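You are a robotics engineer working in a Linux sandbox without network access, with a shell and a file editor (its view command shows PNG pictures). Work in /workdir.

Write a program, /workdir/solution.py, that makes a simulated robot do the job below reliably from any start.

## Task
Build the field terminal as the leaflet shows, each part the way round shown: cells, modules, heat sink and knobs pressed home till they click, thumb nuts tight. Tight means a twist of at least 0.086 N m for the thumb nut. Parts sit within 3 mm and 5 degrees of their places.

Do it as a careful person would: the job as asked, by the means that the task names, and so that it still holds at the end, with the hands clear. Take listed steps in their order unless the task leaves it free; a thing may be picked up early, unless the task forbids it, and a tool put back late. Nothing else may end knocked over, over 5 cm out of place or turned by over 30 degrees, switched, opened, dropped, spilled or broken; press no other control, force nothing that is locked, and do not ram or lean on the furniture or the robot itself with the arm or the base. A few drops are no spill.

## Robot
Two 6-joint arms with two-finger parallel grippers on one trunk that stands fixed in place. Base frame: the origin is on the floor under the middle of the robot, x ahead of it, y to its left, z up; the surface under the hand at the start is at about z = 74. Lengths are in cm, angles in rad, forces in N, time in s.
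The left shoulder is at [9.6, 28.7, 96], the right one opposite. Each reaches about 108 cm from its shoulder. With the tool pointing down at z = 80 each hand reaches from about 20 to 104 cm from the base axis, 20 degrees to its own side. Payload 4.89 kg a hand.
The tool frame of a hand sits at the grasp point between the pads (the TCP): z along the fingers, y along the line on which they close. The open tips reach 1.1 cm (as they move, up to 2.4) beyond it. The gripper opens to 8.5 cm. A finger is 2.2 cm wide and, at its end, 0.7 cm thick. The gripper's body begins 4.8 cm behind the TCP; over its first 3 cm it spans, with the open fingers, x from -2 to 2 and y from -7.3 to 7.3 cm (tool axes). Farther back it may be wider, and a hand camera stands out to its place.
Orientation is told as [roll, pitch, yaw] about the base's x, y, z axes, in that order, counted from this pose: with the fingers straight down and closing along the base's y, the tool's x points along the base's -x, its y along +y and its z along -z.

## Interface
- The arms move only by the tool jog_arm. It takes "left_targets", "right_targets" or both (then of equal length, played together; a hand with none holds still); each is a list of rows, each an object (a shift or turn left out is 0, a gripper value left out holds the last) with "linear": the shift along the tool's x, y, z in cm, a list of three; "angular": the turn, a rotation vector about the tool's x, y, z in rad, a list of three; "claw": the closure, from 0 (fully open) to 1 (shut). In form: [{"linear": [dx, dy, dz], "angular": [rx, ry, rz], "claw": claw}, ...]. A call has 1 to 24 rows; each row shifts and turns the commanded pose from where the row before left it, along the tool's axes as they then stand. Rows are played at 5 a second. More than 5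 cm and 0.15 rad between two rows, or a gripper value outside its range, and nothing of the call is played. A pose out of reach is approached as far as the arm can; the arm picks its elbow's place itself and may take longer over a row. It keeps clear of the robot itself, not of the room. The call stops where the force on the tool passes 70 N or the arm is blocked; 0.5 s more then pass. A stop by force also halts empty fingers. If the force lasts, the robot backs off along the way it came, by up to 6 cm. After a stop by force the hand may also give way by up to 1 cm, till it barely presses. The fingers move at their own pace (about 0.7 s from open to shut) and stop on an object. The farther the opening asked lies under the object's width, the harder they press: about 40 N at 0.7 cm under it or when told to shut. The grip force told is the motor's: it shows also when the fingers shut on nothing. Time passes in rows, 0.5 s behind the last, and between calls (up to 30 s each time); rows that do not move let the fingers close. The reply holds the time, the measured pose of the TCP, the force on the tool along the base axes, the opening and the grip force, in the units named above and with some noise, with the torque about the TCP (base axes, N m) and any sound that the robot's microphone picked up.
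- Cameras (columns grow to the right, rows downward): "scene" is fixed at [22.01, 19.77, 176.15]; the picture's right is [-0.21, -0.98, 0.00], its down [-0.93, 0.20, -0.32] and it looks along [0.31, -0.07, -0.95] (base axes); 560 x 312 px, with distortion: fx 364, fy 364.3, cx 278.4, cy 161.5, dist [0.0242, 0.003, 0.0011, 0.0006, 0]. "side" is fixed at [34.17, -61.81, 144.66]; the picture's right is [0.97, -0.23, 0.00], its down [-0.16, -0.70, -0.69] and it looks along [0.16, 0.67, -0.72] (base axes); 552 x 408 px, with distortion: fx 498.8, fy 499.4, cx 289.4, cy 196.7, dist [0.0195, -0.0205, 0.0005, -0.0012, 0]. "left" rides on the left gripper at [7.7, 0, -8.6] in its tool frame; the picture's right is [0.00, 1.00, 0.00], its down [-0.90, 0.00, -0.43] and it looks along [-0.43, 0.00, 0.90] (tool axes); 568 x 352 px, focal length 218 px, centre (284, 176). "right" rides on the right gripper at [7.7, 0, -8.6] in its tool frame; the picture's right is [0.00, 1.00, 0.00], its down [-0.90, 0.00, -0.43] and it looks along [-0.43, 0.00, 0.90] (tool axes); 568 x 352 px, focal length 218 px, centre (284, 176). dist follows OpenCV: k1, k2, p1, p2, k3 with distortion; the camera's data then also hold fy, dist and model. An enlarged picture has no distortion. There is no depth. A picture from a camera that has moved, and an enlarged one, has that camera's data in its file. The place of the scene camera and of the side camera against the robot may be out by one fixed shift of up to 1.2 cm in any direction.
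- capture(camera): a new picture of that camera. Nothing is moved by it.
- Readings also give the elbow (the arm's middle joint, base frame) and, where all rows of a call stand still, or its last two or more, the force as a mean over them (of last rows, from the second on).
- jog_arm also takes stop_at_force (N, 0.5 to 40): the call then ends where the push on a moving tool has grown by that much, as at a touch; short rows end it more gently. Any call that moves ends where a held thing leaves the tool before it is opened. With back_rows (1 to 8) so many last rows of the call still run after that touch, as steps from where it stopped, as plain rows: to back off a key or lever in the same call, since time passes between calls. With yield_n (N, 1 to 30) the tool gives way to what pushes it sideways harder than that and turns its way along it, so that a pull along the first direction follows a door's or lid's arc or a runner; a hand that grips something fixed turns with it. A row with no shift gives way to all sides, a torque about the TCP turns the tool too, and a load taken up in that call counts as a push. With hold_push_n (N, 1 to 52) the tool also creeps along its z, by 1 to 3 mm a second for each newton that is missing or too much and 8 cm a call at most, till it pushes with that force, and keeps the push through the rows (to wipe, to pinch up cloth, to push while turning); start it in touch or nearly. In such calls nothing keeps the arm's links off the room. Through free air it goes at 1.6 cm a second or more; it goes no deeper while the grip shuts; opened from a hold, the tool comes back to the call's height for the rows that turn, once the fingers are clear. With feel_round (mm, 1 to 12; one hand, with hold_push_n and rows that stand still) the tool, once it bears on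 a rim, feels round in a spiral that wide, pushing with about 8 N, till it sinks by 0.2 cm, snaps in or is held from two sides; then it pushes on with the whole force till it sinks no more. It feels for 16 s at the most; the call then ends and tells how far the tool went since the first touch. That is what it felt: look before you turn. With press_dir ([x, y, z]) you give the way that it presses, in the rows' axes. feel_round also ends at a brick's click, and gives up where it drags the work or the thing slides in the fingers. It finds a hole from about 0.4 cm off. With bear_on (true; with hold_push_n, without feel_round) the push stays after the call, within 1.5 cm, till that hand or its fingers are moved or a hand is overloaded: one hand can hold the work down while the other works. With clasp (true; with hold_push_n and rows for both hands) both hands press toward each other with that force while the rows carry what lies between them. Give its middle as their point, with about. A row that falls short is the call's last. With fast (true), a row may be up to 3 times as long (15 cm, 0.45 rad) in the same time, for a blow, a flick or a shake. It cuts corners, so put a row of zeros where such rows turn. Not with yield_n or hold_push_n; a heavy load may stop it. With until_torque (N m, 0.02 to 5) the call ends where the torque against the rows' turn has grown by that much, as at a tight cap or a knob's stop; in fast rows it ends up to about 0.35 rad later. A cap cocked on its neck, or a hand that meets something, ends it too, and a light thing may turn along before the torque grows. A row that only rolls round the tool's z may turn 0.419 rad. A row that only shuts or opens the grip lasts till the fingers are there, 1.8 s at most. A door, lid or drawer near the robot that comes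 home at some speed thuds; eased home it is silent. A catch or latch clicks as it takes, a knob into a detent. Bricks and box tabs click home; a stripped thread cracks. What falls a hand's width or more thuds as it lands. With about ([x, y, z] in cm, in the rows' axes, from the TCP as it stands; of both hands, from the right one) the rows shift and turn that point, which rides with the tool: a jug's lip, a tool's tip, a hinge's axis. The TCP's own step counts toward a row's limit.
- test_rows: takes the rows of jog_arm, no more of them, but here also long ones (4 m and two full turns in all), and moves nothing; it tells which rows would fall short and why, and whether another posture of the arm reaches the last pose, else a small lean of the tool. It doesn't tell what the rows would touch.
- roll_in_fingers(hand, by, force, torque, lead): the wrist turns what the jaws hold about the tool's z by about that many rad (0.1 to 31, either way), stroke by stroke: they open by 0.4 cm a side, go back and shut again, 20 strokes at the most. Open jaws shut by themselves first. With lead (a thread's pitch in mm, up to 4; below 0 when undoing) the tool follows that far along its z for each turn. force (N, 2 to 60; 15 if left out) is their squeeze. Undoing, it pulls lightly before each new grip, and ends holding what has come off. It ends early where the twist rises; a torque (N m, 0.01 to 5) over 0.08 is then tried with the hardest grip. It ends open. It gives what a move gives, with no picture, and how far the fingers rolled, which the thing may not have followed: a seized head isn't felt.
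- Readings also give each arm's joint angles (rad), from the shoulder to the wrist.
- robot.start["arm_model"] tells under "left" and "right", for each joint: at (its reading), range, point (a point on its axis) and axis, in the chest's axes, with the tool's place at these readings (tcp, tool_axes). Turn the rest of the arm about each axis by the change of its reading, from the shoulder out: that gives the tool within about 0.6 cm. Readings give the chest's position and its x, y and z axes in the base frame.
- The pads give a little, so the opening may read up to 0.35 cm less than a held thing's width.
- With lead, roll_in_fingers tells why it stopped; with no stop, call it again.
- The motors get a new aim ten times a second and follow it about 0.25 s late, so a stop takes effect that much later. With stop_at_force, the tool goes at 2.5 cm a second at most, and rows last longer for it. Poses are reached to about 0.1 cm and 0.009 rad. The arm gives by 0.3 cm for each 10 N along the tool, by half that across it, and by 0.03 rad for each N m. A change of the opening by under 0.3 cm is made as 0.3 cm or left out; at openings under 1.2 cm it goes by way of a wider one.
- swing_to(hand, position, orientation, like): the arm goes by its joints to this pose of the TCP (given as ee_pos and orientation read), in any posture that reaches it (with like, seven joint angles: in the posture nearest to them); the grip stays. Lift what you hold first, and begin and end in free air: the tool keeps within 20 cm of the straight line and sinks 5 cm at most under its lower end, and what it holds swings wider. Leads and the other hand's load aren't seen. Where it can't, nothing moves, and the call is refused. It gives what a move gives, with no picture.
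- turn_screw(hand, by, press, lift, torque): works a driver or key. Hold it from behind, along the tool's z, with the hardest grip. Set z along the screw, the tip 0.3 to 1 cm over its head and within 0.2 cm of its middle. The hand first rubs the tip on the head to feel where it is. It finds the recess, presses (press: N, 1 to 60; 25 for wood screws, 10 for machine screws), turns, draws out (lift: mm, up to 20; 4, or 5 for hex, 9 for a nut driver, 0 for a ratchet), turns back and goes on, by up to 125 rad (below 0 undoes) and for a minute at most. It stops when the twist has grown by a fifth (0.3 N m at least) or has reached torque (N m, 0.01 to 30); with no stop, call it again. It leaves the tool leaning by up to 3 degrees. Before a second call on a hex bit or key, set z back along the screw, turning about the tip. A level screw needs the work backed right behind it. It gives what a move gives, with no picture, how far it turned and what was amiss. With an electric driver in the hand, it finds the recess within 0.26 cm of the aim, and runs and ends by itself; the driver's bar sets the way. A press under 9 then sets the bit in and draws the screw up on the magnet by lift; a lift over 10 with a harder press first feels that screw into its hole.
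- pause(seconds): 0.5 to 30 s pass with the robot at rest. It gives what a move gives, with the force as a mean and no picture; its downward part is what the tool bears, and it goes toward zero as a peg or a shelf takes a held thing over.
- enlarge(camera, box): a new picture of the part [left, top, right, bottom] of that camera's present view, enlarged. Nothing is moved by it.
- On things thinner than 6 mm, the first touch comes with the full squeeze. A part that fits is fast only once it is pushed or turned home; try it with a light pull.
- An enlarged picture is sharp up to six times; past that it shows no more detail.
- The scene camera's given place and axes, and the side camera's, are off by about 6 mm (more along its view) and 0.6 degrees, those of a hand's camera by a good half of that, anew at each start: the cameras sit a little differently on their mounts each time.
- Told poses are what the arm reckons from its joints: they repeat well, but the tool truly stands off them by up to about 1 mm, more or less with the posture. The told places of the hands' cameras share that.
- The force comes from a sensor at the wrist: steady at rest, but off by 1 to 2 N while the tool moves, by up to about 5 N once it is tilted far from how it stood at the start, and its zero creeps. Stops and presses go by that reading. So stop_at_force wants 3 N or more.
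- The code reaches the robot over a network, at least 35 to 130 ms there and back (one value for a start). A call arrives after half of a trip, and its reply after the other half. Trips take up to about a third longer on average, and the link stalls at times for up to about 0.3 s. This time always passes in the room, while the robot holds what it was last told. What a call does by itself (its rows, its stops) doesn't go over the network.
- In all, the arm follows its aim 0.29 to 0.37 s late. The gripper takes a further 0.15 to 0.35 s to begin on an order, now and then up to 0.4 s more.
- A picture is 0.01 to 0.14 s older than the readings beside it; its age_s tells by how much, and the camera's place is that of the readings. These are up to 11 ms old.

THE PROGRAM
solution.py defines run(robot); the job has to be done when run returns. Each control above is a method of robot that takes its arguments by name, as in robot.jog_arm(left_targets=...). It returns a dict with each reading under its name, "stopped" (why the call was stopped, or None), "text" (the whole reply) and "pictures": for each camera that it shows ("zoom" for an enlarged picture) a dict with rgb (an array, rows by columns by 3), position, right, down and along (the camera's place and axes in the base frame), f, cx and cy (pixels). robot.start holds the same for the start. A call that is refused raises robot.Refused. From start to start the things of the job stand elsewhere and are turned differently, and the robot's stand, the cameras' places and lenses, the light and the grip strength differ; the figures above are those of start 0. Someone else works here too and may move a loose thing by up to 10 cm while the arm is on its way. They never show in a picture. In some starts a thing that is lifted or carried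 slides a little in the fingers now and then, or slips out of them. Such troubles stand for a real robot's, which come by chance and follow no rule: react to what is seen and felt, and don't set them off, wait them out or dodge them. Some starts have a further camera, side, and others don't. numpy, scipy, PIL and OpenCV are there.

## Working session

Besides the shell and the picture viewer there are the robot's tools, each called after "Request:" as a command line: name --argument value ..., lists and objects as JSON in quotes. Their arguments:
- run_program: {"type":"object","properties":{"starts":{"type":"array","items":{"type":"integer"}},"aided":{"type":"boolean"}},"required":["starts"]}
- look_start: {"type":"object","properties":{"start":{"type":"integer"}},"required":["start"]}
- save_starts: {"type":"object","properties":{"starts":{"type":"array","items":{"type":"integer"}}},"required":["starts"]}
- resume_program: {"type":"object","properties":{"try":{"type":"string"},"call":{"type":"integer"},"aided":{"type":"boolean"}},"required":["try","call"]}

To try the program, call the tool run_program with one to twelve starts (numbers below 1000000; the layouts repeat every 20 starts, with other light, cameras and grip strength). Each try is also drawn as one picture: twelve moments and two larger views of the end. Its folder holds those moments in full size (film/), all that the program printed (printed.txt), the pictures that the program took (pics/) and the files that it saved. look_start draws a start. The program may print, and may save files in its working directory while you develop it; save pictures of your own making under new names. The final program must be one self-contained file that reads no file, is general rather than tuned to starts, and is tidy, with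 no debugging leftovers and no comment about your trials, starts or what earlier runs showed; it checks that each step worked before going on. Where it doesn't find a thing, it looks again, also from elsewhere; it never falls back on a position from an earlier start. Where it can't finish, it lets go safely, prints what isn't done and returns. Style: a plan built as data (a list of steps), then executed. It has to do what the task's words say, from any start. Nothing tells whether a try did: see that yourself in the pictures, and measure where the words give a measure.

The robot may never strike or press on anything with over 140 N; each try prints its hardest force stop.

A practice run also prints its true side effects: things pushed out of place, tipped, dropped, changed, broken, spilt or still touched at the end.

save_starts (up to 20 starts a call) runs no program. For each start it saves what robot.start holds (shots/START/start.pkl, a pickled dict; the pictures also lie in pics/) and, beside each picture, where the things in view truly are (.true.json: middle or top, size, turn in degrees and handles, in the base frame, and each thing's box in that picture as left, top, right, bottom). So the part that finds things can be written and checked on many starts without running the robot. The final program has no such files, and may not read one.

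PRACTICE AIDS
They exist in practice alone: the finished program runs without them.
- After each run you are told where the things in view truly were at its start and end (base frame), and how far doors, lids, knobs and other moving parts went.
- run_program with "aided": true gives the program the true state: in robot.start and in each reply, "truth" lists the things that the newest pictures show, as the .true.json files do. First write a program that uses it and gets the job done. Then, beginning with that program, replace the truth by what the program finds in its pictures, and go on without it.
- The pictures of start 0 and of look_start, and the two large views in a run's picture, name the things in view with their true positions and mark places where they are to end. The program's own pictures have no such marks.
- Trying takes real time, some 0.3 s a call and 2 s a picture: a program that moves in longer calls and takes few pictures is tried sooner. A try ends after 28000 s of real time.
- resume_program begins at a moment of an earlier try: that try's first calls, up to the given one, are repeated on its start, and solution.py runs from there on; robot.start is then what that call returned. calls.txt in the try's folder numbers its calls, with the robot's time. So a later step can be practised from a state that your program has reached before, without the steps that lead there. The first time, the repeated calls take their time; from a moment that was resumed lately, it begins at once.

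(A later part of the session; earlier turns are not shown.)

```bash
cd /workdir && cat dev/p8_job.py dev/x_rec.py
```

```text
# ----------------------------------------------------------------------------
# The work
# ----------------------------------------------------------------------------

STATIONS = [(38, -28), (58, -28), (78, -28), (78, 5), (58, 5), (38, 5), (38, 38), (58, 38), (78, 38)]
CARRY = TABLE + 7.0
COARSE, FINE = ((0.6, 0.4), (0.25, 0.15, 0.1, 0.06)), ((0.3, 0.2), (0.15, 0.1, 0.06))
TIGHT = 0.15


def freedom(kind, slide, sink, tilt, spin):
    """How far a part's pose may be off, without the turns that leave its look the same."""
    return slide, slide, sink, 0 if kind is CELL else tilt, tilt, spin if kind.period else 0


class Job:
    def __init__(self, robot):
        self.robot, self.bench = robot, Bench()
        self.hands = self.left, self.right = Hand(robot, 'left'), Hand(robot, 'right')
        self.hand = self.right

    # Getting about

    def go(self, goal, opening=None):
        self.hand.move(*self.bench.route(self.hand, goal), opening=opening)

    def use(self, hand):
        if hand is not self.hand:
            self.go(self.hand.rest)
            self.hand = hand

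    def lift(self):
        """Straight up, till the fingers and their load are above the case."""
        hand = self.hand
        lowest = apply(hand.aim, (0, 0, 2.6))[2]
        if hand.load:
            lowest = min(lowest, hand.load.kind.corners(hand.aim @ hand.load.pose)[:, 2].min())
        if lowest < CARRY:
            hand.move(raised(hand.aim, CARRY - lowest), stride=2.0)

    # Looking

    def prepare(self):
        self.left.move(self.left.rest)
        stations = self.photograph()
        sightings = CASE.sightings(stations)
        if not sightings:
            raise Trouble('the case is not to be seen')
        self.bench.case = sightings[0].pose
        for hand in (self.left, self.right):
            self.use(hand)
            self.calibrate()
        for view in chain(*stations):
            view.pose = view.told @ view.hand.mount
        self.bench.take_stock(stations)
        self.note_stock()

    def note_stock(self):
        for kind in GRIPS: note(kind.name, [(round(float(s.score), 2), *s.pose[:2, 3].round(1).tolist()) for s in self.bench.candidates(kind)[:self.bench.wanted.count(kind) + 1]])

    def photograph(self):
        """Three neighbouring views of each part of the bench."""
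        stations = []
        for x, y in STATIONS:
            self.use(self.left if y > 20 else self.right)
            views = []
            for dx, dy in ((0, 0), (-4, 2), (-2, -3.4)):
                self.go(camera_at(min(x, 69) + dx, y + dy, TABLE + 42, 0, 0.06 - np.arctan2(max(x - 69, 0), 42)))
                views.append(self.hand.look_at_box(114, 0, 454, 211))
                views[-1].hand = self.hand
            stations.append(views)
        return stations

    def calibrate(self):
        """Finds how the hand's camera sits on its mount, from views all round the case."""
        hand, bench = self.hand, self.bench
        for _ in range(3):
            views = []
            middle = bench.case[:3, 3] + (0, 0, 2)
            for yaw, pitch in ((-2.36, 0), (-0.79, 0), (-0.79, -0.45), (0.79, -0.45), (0.79, 0), (2.36, 0)):
                yaw, slant = yaw + hand.wrist_middle(middle), 0.15 - pitch
                sight = np.array([np.cos(yaw) * np.sin(slant), np.sin(yaw) * np.sin(slant), -np.cos(slant)])
                self.go(camera_at(*(middle - 23 * sight), yaw, pitch))
                views.append(hand.look(CASE.corners(bench.case, 0.5), 0))
            x = start = np.r_[np.zeros(6), bench.case[:2, 3], heading(bench.case)]
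            spread = np.array([0.5] * 3 + [0.01] * 3 + [2, 2, 0.2])
            for reaches in ((1.2, 0.8, 0.5), (0.3, 0.2, 0.1, 0.06)):
                for view in views:
                    view.pose = view.told @ twist(x[:6])
                groups = [Edges(view, CASE.solids, on_table(*x[6:]), 0.3) for view in views]
                x, share = solve(groups, lambda x, view: inv(view.told @ twist(x[:6])) @ on_table(*x[6:]),
                                 x, start, spread, reaches)
            note('calibrated', hand.side, x, share)
            if share > 0.72:
                hand.mount, bench.case = twist(x[:6]), on_table(*x[6:])
                return
            self.search_case()
        raise Trouble(f'the {hand.side} camera could not be set by the case')

    def search_case(self):
        """Looks for the case round the place where it stood."""
        bench = self.bench
        self.go(camera_at(*(bench.case[:3, 3] + (-6, 0, 30))))
        places = spread_places(bench.case[:2, 3], 12, 0.75, np.arange(0, TURN, 0.08))
        score, place = Look(bench.built, 0.2).search(self.hand.look(), places, 0.0, 0.75, 0.08)
        note('searched case', score, place)
        bench.case = on_table(*place)

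    def case_view(self):
        hand = self.hand
        view = hand.look(CASE.corners(self.bench.case), 0)
        if hand.load:
            view.clutter.append((hand.load.kind.solids, hand.pose @ hand.load.pose))
        return view

    def measure_case(self, views, around=()):
        """Updates the case's pose. False if the views don't show it where it was."""
        bench = self.bench
        level = on_table(*bench.case[:2, 3], heading(bench.case))
        pose, share = fit(views, bench.built, level, (1, 1, 0.15, 0.003, 0.003, 0.1), ((1.0, 0.6),) + FINE, 0.2, around)
        note('  case', six(inv(bench.case) @ pose), share)
        if share > 0.55:
            bench.case = pose
        return share > 0.55

    # Picking a part up

    def grasp_for(self, spot, barred):
        """The hand and grip that take this part best; a grip fit for the case is preferred."""
        fitting, others = GRIPS[spot.kind]
        choices = []
        for hand, upright, lean in product(self.hands, fitting + others, (0, -0.25, 0.25, -0.5, 0.5)):
            grip = replace(upright, lean=lean)
            tool = spot.pose @ grip.pose()
            if grip in barred or hand.sign * tool[1, 3] < -14 or not hand.reaches(raised(tool, 8)):
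                continue
            gap = self.bench.clearance([raised(tool, z) for z in (0, 2, 5, 8)], grip.width + 1.4, ignore=spot)
            merit = min(gap, 1.2) + 0.03 * min(gap, 5) + 0.9 * (grip in fitting) - 0.3 * abs(lean)
            merit += 0.02 * hand.wrist_spare(tool) + 0.003 * hand.sign * tool[1, 3] + 0.04 * (hand is self.hand)
            choices.append((merit - 0.3 * (hand.wrist_spare(tool) < 0.25), hand, grip, gap))
        if not choices:
            raise Trouble(f'the {spot.kind.name} is out of reach')
        note('  grasp', *[(c[1].side, round(c[2].turn, 2), c[2].lean, round(c[3], 1)) for c in [max(choices, key=lambda c: c[0])]])
        return max(choices, key=lambda choice: choice[0])[1:3]

    def lookout(self, tool, opening):
        """A pose over the given one from which the camera looks down on the part."""
        poses = [raised(tool @ shift(x=-aside), rise) for aside in (6, 3, 0) for rise in (9, 12, 15)]
        poses = [pose for pose in poses if self.hand.reaches(pose)] or [raised(tool, 8)]
        return max(poses, key=lambda pose: min(self.bench.clearance([pose], opening), 1.5))

    def confirm(self, spot):
        """Looks closely at the part or, failing that, at its like nearby. Returns the spot and the view."""
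        hand, kind = self.hand, spot.kind
        nearby = [seen for seen in kind.sightings([[hand.look()]], self.bench.hidden)
                  if seen.score > 0.55 and np.linalg.norm((seen.pose - spot.pose)[:2, 3]) < 14]
        nearby.sort(key=lambda seen: 0.3 * (np.linalg.norm((seen.pose - spot.pose)[:2, 3]) > 3) - seen.score)
        note('  nearby', [(round(float(s.score), 2), *s.pose[:2, 3].round(1).tolist()) for s in nearby[:4]])
        for seen in nearby[:3] + [spot]:
            view = hand.look(kind.corners(seen.pose, 1.2))
            guess = seen.pose
            if kind.period:
                guess = guess @ turn(z=kind.period * round(wrap(heading(spot.pose) - heading(guess)) / kind.period))
            else:
                guess = shift(*guess[:3, 3])
            guesses = [guess] + ([guess @ shift(y=2.24) @ turn(z=np.pi)] if kind is RADIO else [])
            fits = [fit([view], kind.solids, g, freedom(kind, 1, 0, 0, 0.2), COARSE, 0.1) for g in guesses]
            pose, share = max(fits, key=lambda result: result[1])
            note('  close look', six(inv(spot.pose) @ pose), [round(f[1], 2) for f in fits])
            if share > 0.68:
                return Spot(kind, pose, 2.0), view
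        return None, None

    def pick(self, kind):
        """Takes a part of this kind from the bench and lifts it."""
        bench, barred, surveys = self.bench, [], 0
        for _ in range(14):
            if not bench.candidates(kind):
                if surveys == 2:
                    break
                surveys += 1
                bench.take_stock(self.photograph())
                self.note_stock()
                continue
            expected = bench.candidates(kind)[0]
            hand, grip = self.grasp_for(expected, barred)
            self.use(hand)
            opening = min(grip.width + 1.4, FULL_OPEN)
            self.go(self.lookout(expected.pose @ grip.pose(), opening), opening)
            spot, view = self.confirm(expected)
            bench.spots.remove(expected)
            if spot is None:
                continue
            bench.forget(kind, spot.pose)
            bench.spots.append(spot)
            off = inv(expected.pose) @ spot.pose
            if np.linalg.norm(off[:2, 3]) > 1.0 or abs(heading(off)) > 0.2:
                barred = []
            elif self.grasp(spot, grip, view, barred):
                bench.spots.remove(spot)
                return self.lift()
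        raise Trouble(f'no {kind.name} could be picked up')

    def grasp(self, spot, grip, first_view, barred):
        hand, kind = self.hand, spot.kind
        tool = spot.pose @ grip.pose()
        self.go(raised(tool, 7))
        if not (hand.feel(raised(tool, 1.5), rest=2) and hand.feel(raised(tool, (hand.aim - hand.pose)[2, 3]), rest=2)):
            note('  touched on the way down', (hand.pose - tool)[:3, 3])
            barred += [replace(grip, turn=other.turn) for other in chain(*GRIPS[kind]) if abs(wrap(other.turn - grip.turn)) < 0.6]
            self.lift()
            return False
        view = hand.look(kind.corners(spot.pose, 0.5))
        there = fit([view], kind.solids, spot.pose, freedom(kind, 0.3, 0, 0, 0.05), FINE[1:], 0.1)[1]
        pose, share = fit([first_view, view], kind.solids, spot.pose, freedom(kind, 1, 0.15, 0, 0.2), FINE[1:], 0.1)
        note('  at grasp', six(inv(spot.pose) @ pose), share, there, 'tool', (hand.pose - tool)[:3, 3])
        if there > 0.5:
            hand.fingers(max(grip.width - 1.0, 0.0))
            hand.load = Load(kind, grip, inv(hand.pose) @ pose, pose)
            note('  shut', hand.opening, hand.squeeze, hand.force)
            if self.holding() and self.measure_load(settling=True):
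                return True
            hand.fingers(min(grip.width + 1.4, FULL_OPEN))
            hand.load = None
        self.lift()
        return False

    def holding(self):
        hand = self.hand
        return hand.load is not None and hand.squeeze > 8 and -0.4 < hand.opening - hand.load.grip.width < 0.3

    def measure_load(self, settling=False, margin=0.5):
        """Updates the pose of the part between the fingers. Returns the view, or None if it doesn't show the part."""
        hand = self.hand
        load, kind = hand.load, hand.load.kind
        pose, around = hand.pose @ load.pose, [(self.bench.built, self.bench.case)]
        view = hand.look(kind.corners(pose, margin))
        steady = fit([view], kind.solids, pose, freedom(kind, 0.3, 0.01, 0.003, 0.05), FINE, 0.08, around)
        slid = fit([view], kind.solids, pose, freedom(kind, 0.5, 0.4, 0.1, 0.05), COARSE, 0.08, around)
        note('  load', six(inv(pose) @ steady[0]), steady[1], six(inv(pose) @ slid[0]), slid[1])
        pose, share = slid if slid[1] > steady[1] + 0.12 and not settling else steady
        if share < 0.5:
            return None
        load.pose = inv(hand.pose) @ pose
        return view

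    def put_down(self):
        """Sets the part down where there is room, turned so that it is easy to take again."""
        hand, bench = self.hand, self.bench
        load, kind = hand.load, hand.load.kind
        self.lift()
        if kind is PLATE:
            pose = load.origin
        else:
            place = bench.open_place(kind, hand.pose[:3, 3])
            poses = [on_table(*place[:2], heading(hand.pose @ load.pose) + k * TURN / 8) for k in (0, 1, -1, 2, -2, 3, -3, 4)]
            poses = [pose for pose in poses if hand.reaches(pose @ inv(load.pose))] or poses
            pose = max(poses, key=lambda pose: min(bench.clearance([pose @ inv(load.pose)], load.grip.width + 1.4), 2))
        tool = pose @ inv(load.pose)
        self.go(raised(tool, CARRY - pose[2, 3]))
        hand.feel(raised(tool, 1.0)) and hand.feel(raised(tool, -0.5), 5, 0.15)
        hand.fingers(min(load.grip.width + 1.4, FULL_OPEN))
        bench.spots.append(Spot(kind, pose, 2.0))
        hand.load = None
        self.lift()

    def fetch(self, kind):
        """Picks the part up in a grip with which it can be fitted."""
        for _ in range(3):
            self.pick(kind)
            if self.hand.load.grip in GRIPS[kind][0]:
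                return
            self.put_down()
        raise Trouble(f'the {kind.name} could not be gripped well')

    # Fitting a part

    def seat_for(self, step):
        """The part's pose in the case, turned about its own axis as suits the hand."""
        hand, bench, load = self.hand, self.bench, self.hand.load
        base = shift(*step.seat) @ shift(z=0.91) @ turn(x=step.roll) @ shift(z=-0.91)
        own = 0.0 if step.kind.period else heading(DOWN @ load.pose)
        seats = [base @ turn(z=own + angle) for angle in step.turns]

        def merit(seat):
            tool = bench.case @ seat @ inv(load.pose)
            gap = bench.clearance([raised(tool, 6)], hand.opening)
            return min(gap, 1.5) + min(hand.wrist_spare(tool), 0.4) * 5 + 0.1 * hand.wrist_spare(tool)

        return max(seats, key=merit)

    def pin_offset(self, step, views):
        """How far the pin that takes the part stands from where the case's pose puts it."""
        hand, bench = self.hand, self.bench
        solids = pin(*step.seat[:2], step.pin, step.seat[2] + 0.1, step.seat[2] + step.entry)
        around = [(PLATE.solids, bench.case @ shift(z=RIM + 0.05))]
        views[-1].clutter.append((step.kind.solids, hand.pose @ hand.load.pose))
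        pose, share = fit(views, solids, bench.case, (0.1, 0.1, 0.05, 0, 0, 0), ((0.15, 0.1), (0.08, 0.05)), 0.05, around)
        note('  pin', six(inv(bench.case) @ pose), share)
        return pose @ inv(bench.case) if share > 0.5 else np.eye(4)

    def align(self, target, height):
        """Brings the part to this height over its target. The joints stick a little, so the hand
        comes in the same way each time and corrects its aim by what it missed the time before."""
        hand, load = self.hand, self.hand.load
        goal = raised(target, height)
        aim = goal @ inv(load.pose)
        side = 0.35 * unit(np.cross((0, 0, 1), aim[:3, 3] - hand.base))
        for gain in (1.0, 0.8, 0.7, 0.7, 0.7):
            above = raised(aim, 0.6)
            aside = shift(*side) @ above @ turn(0.015, 0.015, 0.015)
            if not hand.play(hand.line(hand.aim, aside, 1.0) + [aside, above, above, raised(aim, 0.3), aim], rest=2):
                raise Trouble(f'the {hand.side} arm was stopped: {hand.stopped}')
            pose = hand.pose @ load.pose
            miss = np.abs(load.kind.corners(pose) - load.kind.corners(goal))[:, :2]
            note('  align', (pose - goal)[:3, 3], rotvec(pose @ inv(goal)))
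            if np.linalg.norm(miss, axis=1).max() < 0.03 + 0.002 * load.kind.look.radius:
                break
            aim = aim @ load.pose @ twist(gain * np.r_[(inv(pose) @ goal)[:3, 3], rotvec(inv(pose) @ goal)]) @ inv(load.pose)

    def push(self, force):
        hand = self.hand
        hand.play([], rest=6, hold_push_n=force, press_dir=(-hand.aim[2, :3]).round(4).tolist())

    def insert(self, step):
        """Lowers the part into its guides, and presses it home if it is one that clicks."""
        hand, bench, load = self.hand, self.bench, self.hand.load
        for _ in range(3):
            seat = self.seat_for(step)
            tool = bench.case @ seat @ inv(load.pose)
            self.go(self.lookout(raised(tool, CARRY - TABLE - step.seat[2] - 9), hand.opening))
            overview = self.case_view()
            if self.measure_case([overview]):
                break
            self.search_case()
        else:
            raise Trouble('the case is not to be seen')
        pin_view = step.pin and hand.look(step.kind.corners(bench.case @ seat, 0.3))
        self.go(raised(bench.case @ seat @ inv(load.pose), CARRY - TABLE - step.seat[2]))
        for dx, dy in [(0, 0), (0, 0)] + [(r * np.cos(a), r * np.sin(a)) for r in (0.08, 0.17) for a in np.arange(6) * 2.1 + 6 * r]:
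            if not hand.feel(raised(bench.case @ seat @ inv(load.pose), step.entry + 1.6), rest=2):
                raise Trouble(f'something is in the way of the {step.name}')
            view = self.holding() and self.measure_load(margin=1.3 if step.pin else 0.5)
            if not view:
                raise Trouble(f'the {step.name} is not in the fingers as it should be')
            if not self.measure_case([self.case_view()] + ([overview] if overview else [])):
                raise Trouble('the case is not where it was')
            target = shift(dx, dy) @ bench.case @ seat
            if step.pin:
                target = self.pin_offset(step, [pin_view, view] if overview else [view]) @ target
            overview = None

            def height():
                return (hand.pose @ load.pose - target)[2, 3]

            self.align(target, step.entry + 0.3)
            hand.sounds.clear()
            hand.feel(raised(hand.aim, -step.entry - 0.6), 5, 0.12)
            note('  touch', (hand.pose @ load.pose - target)[:3, 3], hand.force)
            if height() > step.inside or step.finish == 'lay':
                self.push(8)
                note('  push', (hand.pose @ load.pose - target)[:3, 3], hand.force)
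            if height() < step.inside and step.finish != 'click':
                return
            for force in (15, 25, 35, 45) if height() < step.inside else ():
                if not hand.sounds:
                    self.push(force)
                    note('  push', force, (hand.pose @ load.pose - target)[:3, 3], hand.force)
            if any('snap' in sound or 'click' in sound for sound in hand.sounds):
                return
            hand.move(raised(hand.aim, step.entry + 1.0 - height()), stride=0.5, rest=0)
        raise Trouble(f'the {step.name} does not go in')

    def screw_down(self, step):
        """Runs the nut down its stud and makes sure that it stands up to the twist."""
        hand, bench, load = self.hand, self.bench, self.hand.load
        for _ in range(7):
            hand.read(self.robot.roll_in_fingers(hand=hand.side, by=25, force=15, torque=TIGHT, lead=0.8))
            hand.aim, reason = hand.pose, hand.stopped
            if hand.opening < 1.0:
                hand.load = None
                raise Trouble(f'the {step.name} came off its stud')
            guess = shift(*(hand.pose @ load.pose)[:3, 3])
            pose, share = fit([hand.look(NUT.corners(guess, 1.0))], NUT.solids, guess, (0.5, 0.5, 0.1, 0, 0, 0),
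                              COARSE, 0.08, [(bench.built, bench.case)])
            note('  rolled', reason, six(inv(guess) @ pose), share, 'height', pose[2, 3] - TABLE, guess[2, 3] - TABLE, rotvec(hand.pose @ DOWN @ turn(z=-heading(hand.pose @ DOWN))))
            pose = pose if share > 0.5 else guess
            hand.move(tool_at(*pose[:2, 3], pose[2, 3] + load.grip.pose()[2, 3], hand.yaw_of(hand.pose)), stride=0.5)
            load.pose = inv(hand.pose) @ pose
            if reason and self.resists():
                return
        raise Trouble(f'the {step.name} does not come tight')

    def resists(self):
        hand = self.hand
        if hand.yaw_of(hand.aim) - hand.wrist_middle(hand.aim[:3, 3]) < -2.4:
            hand.move(hand.aim @ turn(z=-1.0))
        hand.fingers(0.0)
        before = heading(hand.pose)
        stopped = not hand.play([hand.aim @ turn(z=0.03 * k) for k in range(1, 17)], rest=0, until_torque=TIGHT)
        note('  twist', stopped, wrap(before - heading(hand.pose)), hand.opening)
        hand.fingers(hand.load.grip.width + 0.8)
        return stopped

    def release(self, step):
        hand = self.hand
        hand.fingers(hand.load.grip.width + (0.8 if step.pin else 0.4))
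        hand.load = None
        hand.move(hand.aim @ shift(z=-2.5), stride=0.7, rest=0)
        self.lift()

    def inspect(self, step):
        """Checks by sight that the part sits in its place."""
        hand, bench, kind = self.hand, self.bench, step.kind
        seat = shift(*step.seat)
        self.go(self.lookout(raised(hand.aim, -9), hand.opening))
        self.measure_case([self.case_view()], [(kind.solids, bench.case @ seat)])
        view = hand.look(kind.corners(bench.case @ seat, 0.8))
        pose, share = fit([view], kind.solids, bench.case @ seat, freedom(kind, 0.3, 0.1, 0.05, 0.05), FINE, 0.08,
                          [(bench.built, bench.case)])
        off = inv(bench.case @ seat) @ pose
        note('  seated', six(off), share)
        if share < 0.5 or np.linalg.norm(off[:3, 3]) > 0.3 or np.linalg.norm(rotvec(off)) > 0.08:
            raise Trouble(f'the {step.name} is not seen in its place')

    def do(self, step):
        for attempt in range(4):
            try:
                note('=====', step.name)
                self.fetch(step.kind)
                self.insert(step)
                if step.finish == 'screw':
                    self.screw_down(step)
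                self.release(step)
                self.inspect(step)
                self.bench.built += [solid.moved(shift(*step.seat)) for solid in step.kind.solids]
                self.bench.wanted.remove(step.kind)
                return
            except Trouble as trouble:
                note('TROUBLE', str(trouble))
                self.let_go()
                if attempt == 3 or 'not seen in' in str(trouble):
                    raise

    def let_go(self):
        """Puts down whatever is held and takes the hand up."""
        if self.holding():
            self.put_down()
        else:
            self.hand.load = None
            self.lift()


def run(robot):
    job, left_over = Job(robot), list(PLAN)
    try:
        job.prepare()
        for step in PLAN:
            job.do(step)
            left_over.remove(step)
    except Trouble as trouble:
        print(f'Stopped: {trouble}.')
    job.go(job.hand.rest)
    print('Not done: ' + ', '.join(step.name for step in left_over) if left_over else 'The terminal is built.')
import pickle, time, traceback
class Recorder:
    def __init__(self, robot):
        self.robot, self.start, self.Refused, self.log = robot, robot.start, robot.Refused, []
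        self.n = 0; self.t = 0
    def __getattr__(self, name):
        def call(**k):
            r = getattr(self.robot, name)(**k); self.n += 1; self.t = r.get('time_s', self.t)
            s = dict(r); s['pictures'] = {c: {**p, 'rgb': cv2.imencode('.png', p['rgb'])[1]} for c, p in r.get('pictures', {}).items()}
            self.log.append((name, k, s))
            if r['stopped'] and not any(w in r['stopped'] for w in ('as far along','twist at the')): note('   STOP', r['stopped'][:200])
            for line in r['text'].split('\n'):
                if any(w in line.lower() for w in ('sound', 'click', 'thud', 'crack', 'heard')): note('   HEARD', line[:200])
            return r
        return call
    def save(self):
        s = {k: v for k, v in self.start.items() if k != 'pictures'}
        pickle.dump((s, self.log), open('log.pkl', 'wb'))
REC = None; OUT = open('notes.txt', 'w')
np.set_printoptions(precision=3, suppress=True, linewidth=200)
def note(*a):
    print(f'[{REC.n} {REC.t:.0f}s]' if REC else '', *[round(float(v), 3) if isinstance(v, (float, np.floating)) else v[:17] if isinstance(v, str) and 'as far along' in v else v for v in a], file=OUT, flush=True)
def six(p): return np.r_[p[:3, 3], rotvec(p)]
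_run = run
def run(robot):
    global REC
    REC = Recorder(robot)
    try: _run(REC)
    except Exception: print(traceback.format_exc()[-900:])
    finally: REC.save()
```

```bash
cd /workdir && cat dev/p5_hand.py dev/p2_models.py
```

```text
# ----------------------------------------------------------------------------
# The hands
# ----------------------------------------------------------------------------

CAMERA = np.array([7.7, 0.0, -8.6])
CAMERA_TILT = 0.445
FULL_OPEN = 8.5


class Trouble(Exception):
    """A step did not go as planned."""


def tool_at(x, y, z, yaw=0.0, pitch=0.0):
    return shift(x, y, z) @ turn(z=yaw) @ turn(y=pitch) @ DOWN


def camera_at(x, y, z, yaw=0.0, pitch=0.0):
    return tool_at(x, y, z, yaw, pitch) @ shift(*-CAMERA)


def raised(pose, by):
    return shift(z=by) @ pose


class Hand:
    def __init__(self, robot, side):
        self.robot, self.side = robot, side
        self.sign = 1 if side == 'left' else -1
        self.base = apply(shift(*robot.start['chest position']), robot.start['arm_model'][side]['point'][0])
        self.rest = tool_at(40, self.sign * 52, 106)
        self.mount = np.eye(4)
        self.load, self.sounds = None, []
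        self.read(robot.start)
        self.aim = self.pose

    def read(self, reply):
        self.pose = shift(*reply[self.side + '_ee_pos'])
        self.pose[:3, :3] = Rotation.from_euler('xyz', reply[self.side + '_orientation']).as_matrix() @ DOWN[:3, :3]
        self.force = np.array(reply[self.side + '_ft_force'])
        self.opening = reply[self.side + '_grip_width']
        self.squeeze = reply[self.side + '_gripper_force']
        self.stopped = reply['stopped']
        if reply.get('heard'):
            self.sounds.append(str(reply['heard']))

    def wrist_middle(self, place):
        """The yaw at which the last joint stands in the middle of its range."""
        out = (place - self.base)[:2]
        return np.arctan2(out[1], out[0]) + self.sign * np.arcsin(13.3 / max(np.linalg.norm(out), 14.0))

    def yaw_of(self, pose):
        middle = self.wrist_middle(pose[:3, 3])
        return middle + wrap(heading(pose @ DOWN) - middle)

    def wrist_spare(self, pose):
        return 3.05 - abs(self.yaw_of(pose) - self.wrist_middle(pose[:3, 3]))

    def reaches(self, pose):
        wrist = apply(pose, (0, 0, -24.2)) - self.base
        out = np.sqrt(max(wrist[0] ** 2 + wrist[1] ** 2 - 13.3 ** 2, 0))
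        return out > 18 and np.hypot(out - 9.5, wrist[2]) < 81 and self.wrist_spare(pose) > 0

    def play(self, poses, opening=None, rest=1, **options):
        """Plays one row for each pose and then `rest` still ones. False if the call was stopped."""
        poses = list(poses) + [poses[-1] if len(poses) else self.aim] * rest
        for first in range(0, len(poses), 24):
            rows, path = [], [self.aim] + poses[first:first + 24]
            for before, after in zip(path, path[1:]):
                step = inv(before) @ after
                rows.append({'linear': step[:3, 3].round(5).tolist(), 'angular': rotvec(step).round(6).tolist()})
            if opening is not None:
                rows[0]['claw'] = float(np.clip(1 - opening / FULL_OPEN, 0, 1))
            self.read(self.robot.jog_arm(**{self.side + '_targets': rows}, **options))
            self.aim = path[-1]
            if self.stopped or 'hold_push_n' in options:
                self.settle(0.0)
            if self.stopped:
                return False
        return True

    def settle(self, slack=0.2):
        """Takes the measured pose for the commanded one where the two have come apart."""
        self.aim = self.aim.copy()
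        if np.linalg.norm((self.aim - self.pose)[:3, 3]) > slack:
            self.aim[:3, 3] = self.pose[:3, 3]
        if np.linalg.norm(rotvec(self.aim @ inv(self.pose))) > 0.015:
            self.aim[:3, :3] = self.pose[:3, :3]

    def line(self, start, goal, stride=4.5):
        """Poses along a straight, eased move; the wrist turns the way that its range allows."""
        yaws = np.array([self.yaw_of(start), self.yaw_of(goal)])
        leans = np.array([rotvec(turn(z=-yaw) @ pose @ DOWN) for yaw, pose in zip(yaws, (start, goal))])
        swing = abs(yaws[1] - yaws[0]) + np.linalg.norm(leans[1] - leans[0])
        count = int(np.ceil(max(np.linalg.norm(goal[:3, 3] - start[:3, 3]) / stride, swing / 0.145, 1e-3)))
        pace = np.r_[0.3, 0.7, np.ones(count - 1), 0.7, 0.3] if count > 2 else np.ones(count)
        return [shift(*(start[:3, 3] + s * (goal[:3, 3] - start[:3, 3]))) @ turn(z=yaws[0] + s * (yaws[1] - yaws[0]))
                @ turn(*(leans[0] + s * (leans[1] - leans[0]))) @ DOWN for s in np.cumsum(pace) / pace.sum()]

    def move(self, *goals, opening=None, stride=4.5, rest=2):
        poses, start = [], self.aim
        for goal in goals:
            poses += self.line(start, goal, stride)
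            start = goal
        if not self.play(poses, opening, rest):
            raise Trouble(f'the {self.side} arm was stopped: {self.stopped}')
        if rest >= 2:
            self.settle()

    def feel(self, goal, force=8, stride=0.5, rest=0):
        """Moves gently towards the goal. False if something was touched on the way."""
        return self.play(self.line(self.aim, goal, stride), rest=rest, stop_at_force=force)

    def fingers(self, opening):
        self.play([], opening, rest=4)

    def clutter(self):
        return [(gripper_shape(self.opening), self.pose)]

    def look(self, points=None, margin=12):
        """A picture of this hand's camera, enlarged to show these points."""
        if points is None:
            picture = self.robot.capture(camera=self.side)['pictures'][self.side]
        else:
            lens = self.pose @ shift(*CAMERA) @ turn(y=-CAMERA_TILT) @ turn(z=np.pi / 2) @ self.mount
            local = apply(inv(lens), points)
            pixels = (284, 176) + 218.2 * local[:, :2] / np.maximum(local[:, 2:], 1.0)
            return self.look_at_box(*(pixels.min(0) - margin), *(pixels.max(0) + margin))
        return View(picture, self.mount, self.clutter())

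    def look_at_box(self, left, top, right, bottom):
        width = np.clip(max(right - left, (bottom - top) * 568 / 352), 95, 568)
        size = np.array([width, width * 352 / 568])
        corner = np.clip(np.array([left + right, top + bottom]) / 2 - size / 2, 0, (568, 352) - size)
        area = [int(round(v)) for v in (*corner, *(corner + size))]
        picture = self.robot.enlarge(camera=self.side, box=area)['pictures']['zoom']
        return View(picture, self.mount, self.clutter())
GREEN, LEAF, BOARD, CREAM = (45, 80, 45), (60, 100, 58), (35, 42, 38), (185, 175, 155)
BLACK, SLATE, STEEL, WHITE = (42, 42, 43), (100, 104, 112), (160, 160, 160), (220, 215, 205)
YELLOW, BLUE, NAVY, ORANGE = (200, 165, 40), (65, 120, 195), (38, 70, 125), (225, 120, 40)
BRASS, COPPER, RED, CRIMSON = (190, 135, 45), (175, 110, 45), (175, 40, 38), (125, 28, 30)
CORNERS = [(1, 1), (-1, -1), (-1, 1), (1, -1)]

# The case's own frame: x to the right and y to the back as the leaflet shows it, z up from the bench.
FLOOR, RIM, STUD_TOP, SHAFT_TOP, PLATE_THICK = 0.57, 3.47, 4.98, 5.1, 0.65
STUDS = [(5.45 * a, 7.75 * b) for a, b in CORNERS]
SHAFTS = [(4.1, 0.0), (-4.1, 0.0)]


def pin(x, y, diameter, z0, z1):
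    return [disc(x, y, diameter, z0, z1 - 0.15, STEEL, n=16, shiny=True),
            disc(x, y, diameter, z1 - 0.15, z1, STEEL, top=diameter - 0.2, n=16, shiny=True)]


def case_shape():
    solids = wall(rectangle(0, 0, 13.06, 17.46, 0.46), rectangle(0, 0, 12.56, 16.96, 0.31), 0.1, RIM, GREEN)
    solids += [box(0, 0, 12.4, 16.8, 0, FLOOR, BOARD, traced=False)]
    solids += frame(-2.3, 4.8, 3.48, 2.48, 0.2, FLOOR, 0.94, CREAM)
    solids += frame(2.8, 4.8, 1.88, 2.48, 0.2, FLOOR, 0.94, CREAM)
    solids += [box(-4.65, 4.8, 0.31, 2.6, FLOOR, 0.59, WHITE), box(2.8, 6.7, 1.81, 0.31, FLOOR, 0.59, YELLOW)]
    solids += wall(circle(0, 0.3, 3.09, 24), circle(0, 0.3, 2.7, 24), FLOOR, 1.07, SLATE)
    for y in (-3.1, -6.2):
        solids += [box(0, y, 6.72, 0.8, FLOOR, 0.66, CREAM)]
        solids += [box(3.5, y, 0.27, 2, FLOOR, 1.93, RED), box(-3.5, y, 0.27, 2, FLOOR, 1.93, BLACK)]
        solids += [box(2.4 * a, y + 1.105 * b, 0.78, 0.29, FLOOR, 1.62, CREAM) for a, b in CORNERS]
    for y in (4.1, -4.1):
        for a, b in CORNERS:
            solids += [box(5.355 * a, y + 2.655 * b, 0.79, 0.79, FLOOR, 2.65, SLATE),
                       box(5.605 * a, y + 2.655 * b, 0.29, 0.79, 2.65, 3.15, SLATE),
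                       box(5.355 * a, y + 2.905 * b, 0.79, 0.29, 2.65, 3.15, SLATE)]
    for x, y in STUDS:
        solids += [disc(x, y, 0.85, FLOOR, RIM, (120, 80, 25), n=6, traced=False)] + pin(x, y, 0.5, RIM, STUD_TOP)
    for x, y in SHAFTS:
        solids += [box(x, y, 1.17, 1.17, FLOOR, 1.34, STEEL, shiny=True)] + pin(x, y, 0.6, 1.34, SHAFT_TOP)
    return solids


def processor_shape():
    return [box(0, 0, 3, 2, 0, 0.38, BLACK, traced=False), box(0, 0, 4.2, 3.2, 0.38, 0.54, CRIMSON),
            box(-1.73, 0, 0.5, 2.56, 0.54, 0.94, WHITE), box(0.31, 0, 1.98, 1.98, 0.54, 0.74, STEEL, shiny=True),
            *frame(0.31, 0, 3.04, 3.04, 0.17, 0.54, 1.02, BLACK)]


def radio_shape():
    return [box(0, 0, 1.4, 2, 0, 0.38, BLACK, traced=False), box(0, 0, 2.4, 3.2, 0.38, 0.54, NAVY),
            box(0, 1.12, 1.8, 0.5, 0.54, 0.8, YELLOW), box(0, -0.46, 2.14, 2.08, 0.54, 1.04, STEEL, shiny=True)]


def sink_shape():
    grid = np.linspace(-1.15, 1.15, 6)
    return [box(0, 0, 2.6, 2.6, 0, 0.25, COPPER, foot=True)] + [
        box(x, y, 0.3, 0.3, 0.25, 1.2, COPPER) for x in grid for y in grid]


def speaker_shape():
    return [disc(0, 0, 2.6, 0, 1.28, BLACK, foot=True), disc(0, 0, 2.12, 1.28, 1.33, STEEL, shiny=True)]


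def cell_shape():
    lying = shift(z=0.91) @ turn(y=np.pi / 2)
    return [disc(0, 0, 1.82, -3.2, 2.13, BLUE, foot=True).moved(lying),
            disc(0, 0, 1.82, 2.13, 3.2, RED).moved(lying)]


def display_shape():
    return [box(0, 0, 10.8, 5.4, 0, 0.79, STEEL, shiny=True, traced=False), box(0, 0, 10.37, 4.95, 0.79, 0.8, BLACK)]


def keyboard_shape():
    keys = [box(x, y, 0.79, 0.85, 0.8, 1.08, WHITE) for x in np.arange(-4.5, 5) for y in (-0.55, 0.55, 1.65)]
    keys += [box(x, -1.65, 1.78, 0.85, 0.8, 1.08, WHITE) for x in (-4, 4)]
    return [box(0, 0, 10.8, 5.4, 0, 0.8, (55, 55, 56), foot=True), box(0, -1.65, 5.77, 0.85, 0.8, 1.08, ORANGE)] + keys


def plate_shape():
    top = PLATE_THICK

    def strip(x0, x1, y0, y1):
        return box((x0 + x1) / 2, (y0 + y1) / 2, x1 - x0, y1 - y0, 0, top, LEAF, foot=True)

    def end(y, side):
        outline = [(6.53, y), (6.53, 8.27), (6.07, 8.73), (-6.07, 8.73), (-6.53, 8.27), (-6.53, y)]
        return prism(side * np.array(outline), 0, top, LEAF, foot=True)

    solids = [end(6.3, 1), end(6.47, -1), strip(-6.53, 6.53, -1.73, 1.9)]
    solids += [strip(4.9, 6.53, 1.9, 6.3), strip(-6.53, -4.9, 1.9, 6.3)]
    solids += [strip(5.07, 6.53, -6.47, -1.73), strip(-6.53, -5.07, -6.47, -1.73)]
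    solids += [disc(x, y, 0.6, top, top + 0.005, (20, 25, 20), n=16) for x, y in STUDS]
    solids += [disc(x, y, 0.82, top, top + 0.005, (20, 25, 20), n=16) for x, y in SHAFTS]
    solids += [box(0.4 * i, 0.1, 0.16, 1.8, top, top + 0.005, (40, 45, 40)) for i in range(-3, 4)]
    return solids + [box(0, -8.13, 5.8, 0.52, top, top + 0.01, ORANGE)]


def nut_shape():
    return [disc(0, 0, 1.15, 0, 0.25, BRASS, traced=False), disc(0, 0, 1.57, 0.25, 1.06, BRASS, foot=True),
            disc(0, 0, 0.56, 1.06, 1.065, (60, 40, 15), n=16)]


def knob_shape():
    return [disc(0, 0, 1.79, 0, 1.3, BLACK, foot=True), disc(0, 0, 1.79, 1.3, 1.4, BLACK, top=1.55)]


def tip_reach(opening):
    """How far the fingertips stand beyond the TCP."""
    return 2.4 - 5.715 + np.sqrt(5.715 ** 2 - (opening / 2 - 0.55) ** 2)


def gripper_shape(opening):
    tip, y = tip_reach(opening), opening / 2
    solids = [box(0, 0, 4.4, 5.4, -16, -5.1)]
    for side in (-1, 1):
        solids += [box(0, side * (y + 0.38), 2.4, 0.86, tip - 3.9, tip + 0.1),
                   box(0, side * (y + 1.1), 1.9, 0.8, tip - 4.2, tip - 0.5),
                   box(0, side * (y + 1.7), 3.2, 3.7, tip - 6.2, tip - 3.7),
                   prism(rectangle(0, side * 3.9, 4.2, 7.2), -8.5, tip - 5, top=rectangle(0, side * (y + 1.7), 3.6, 3.7))]
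    return solids
```

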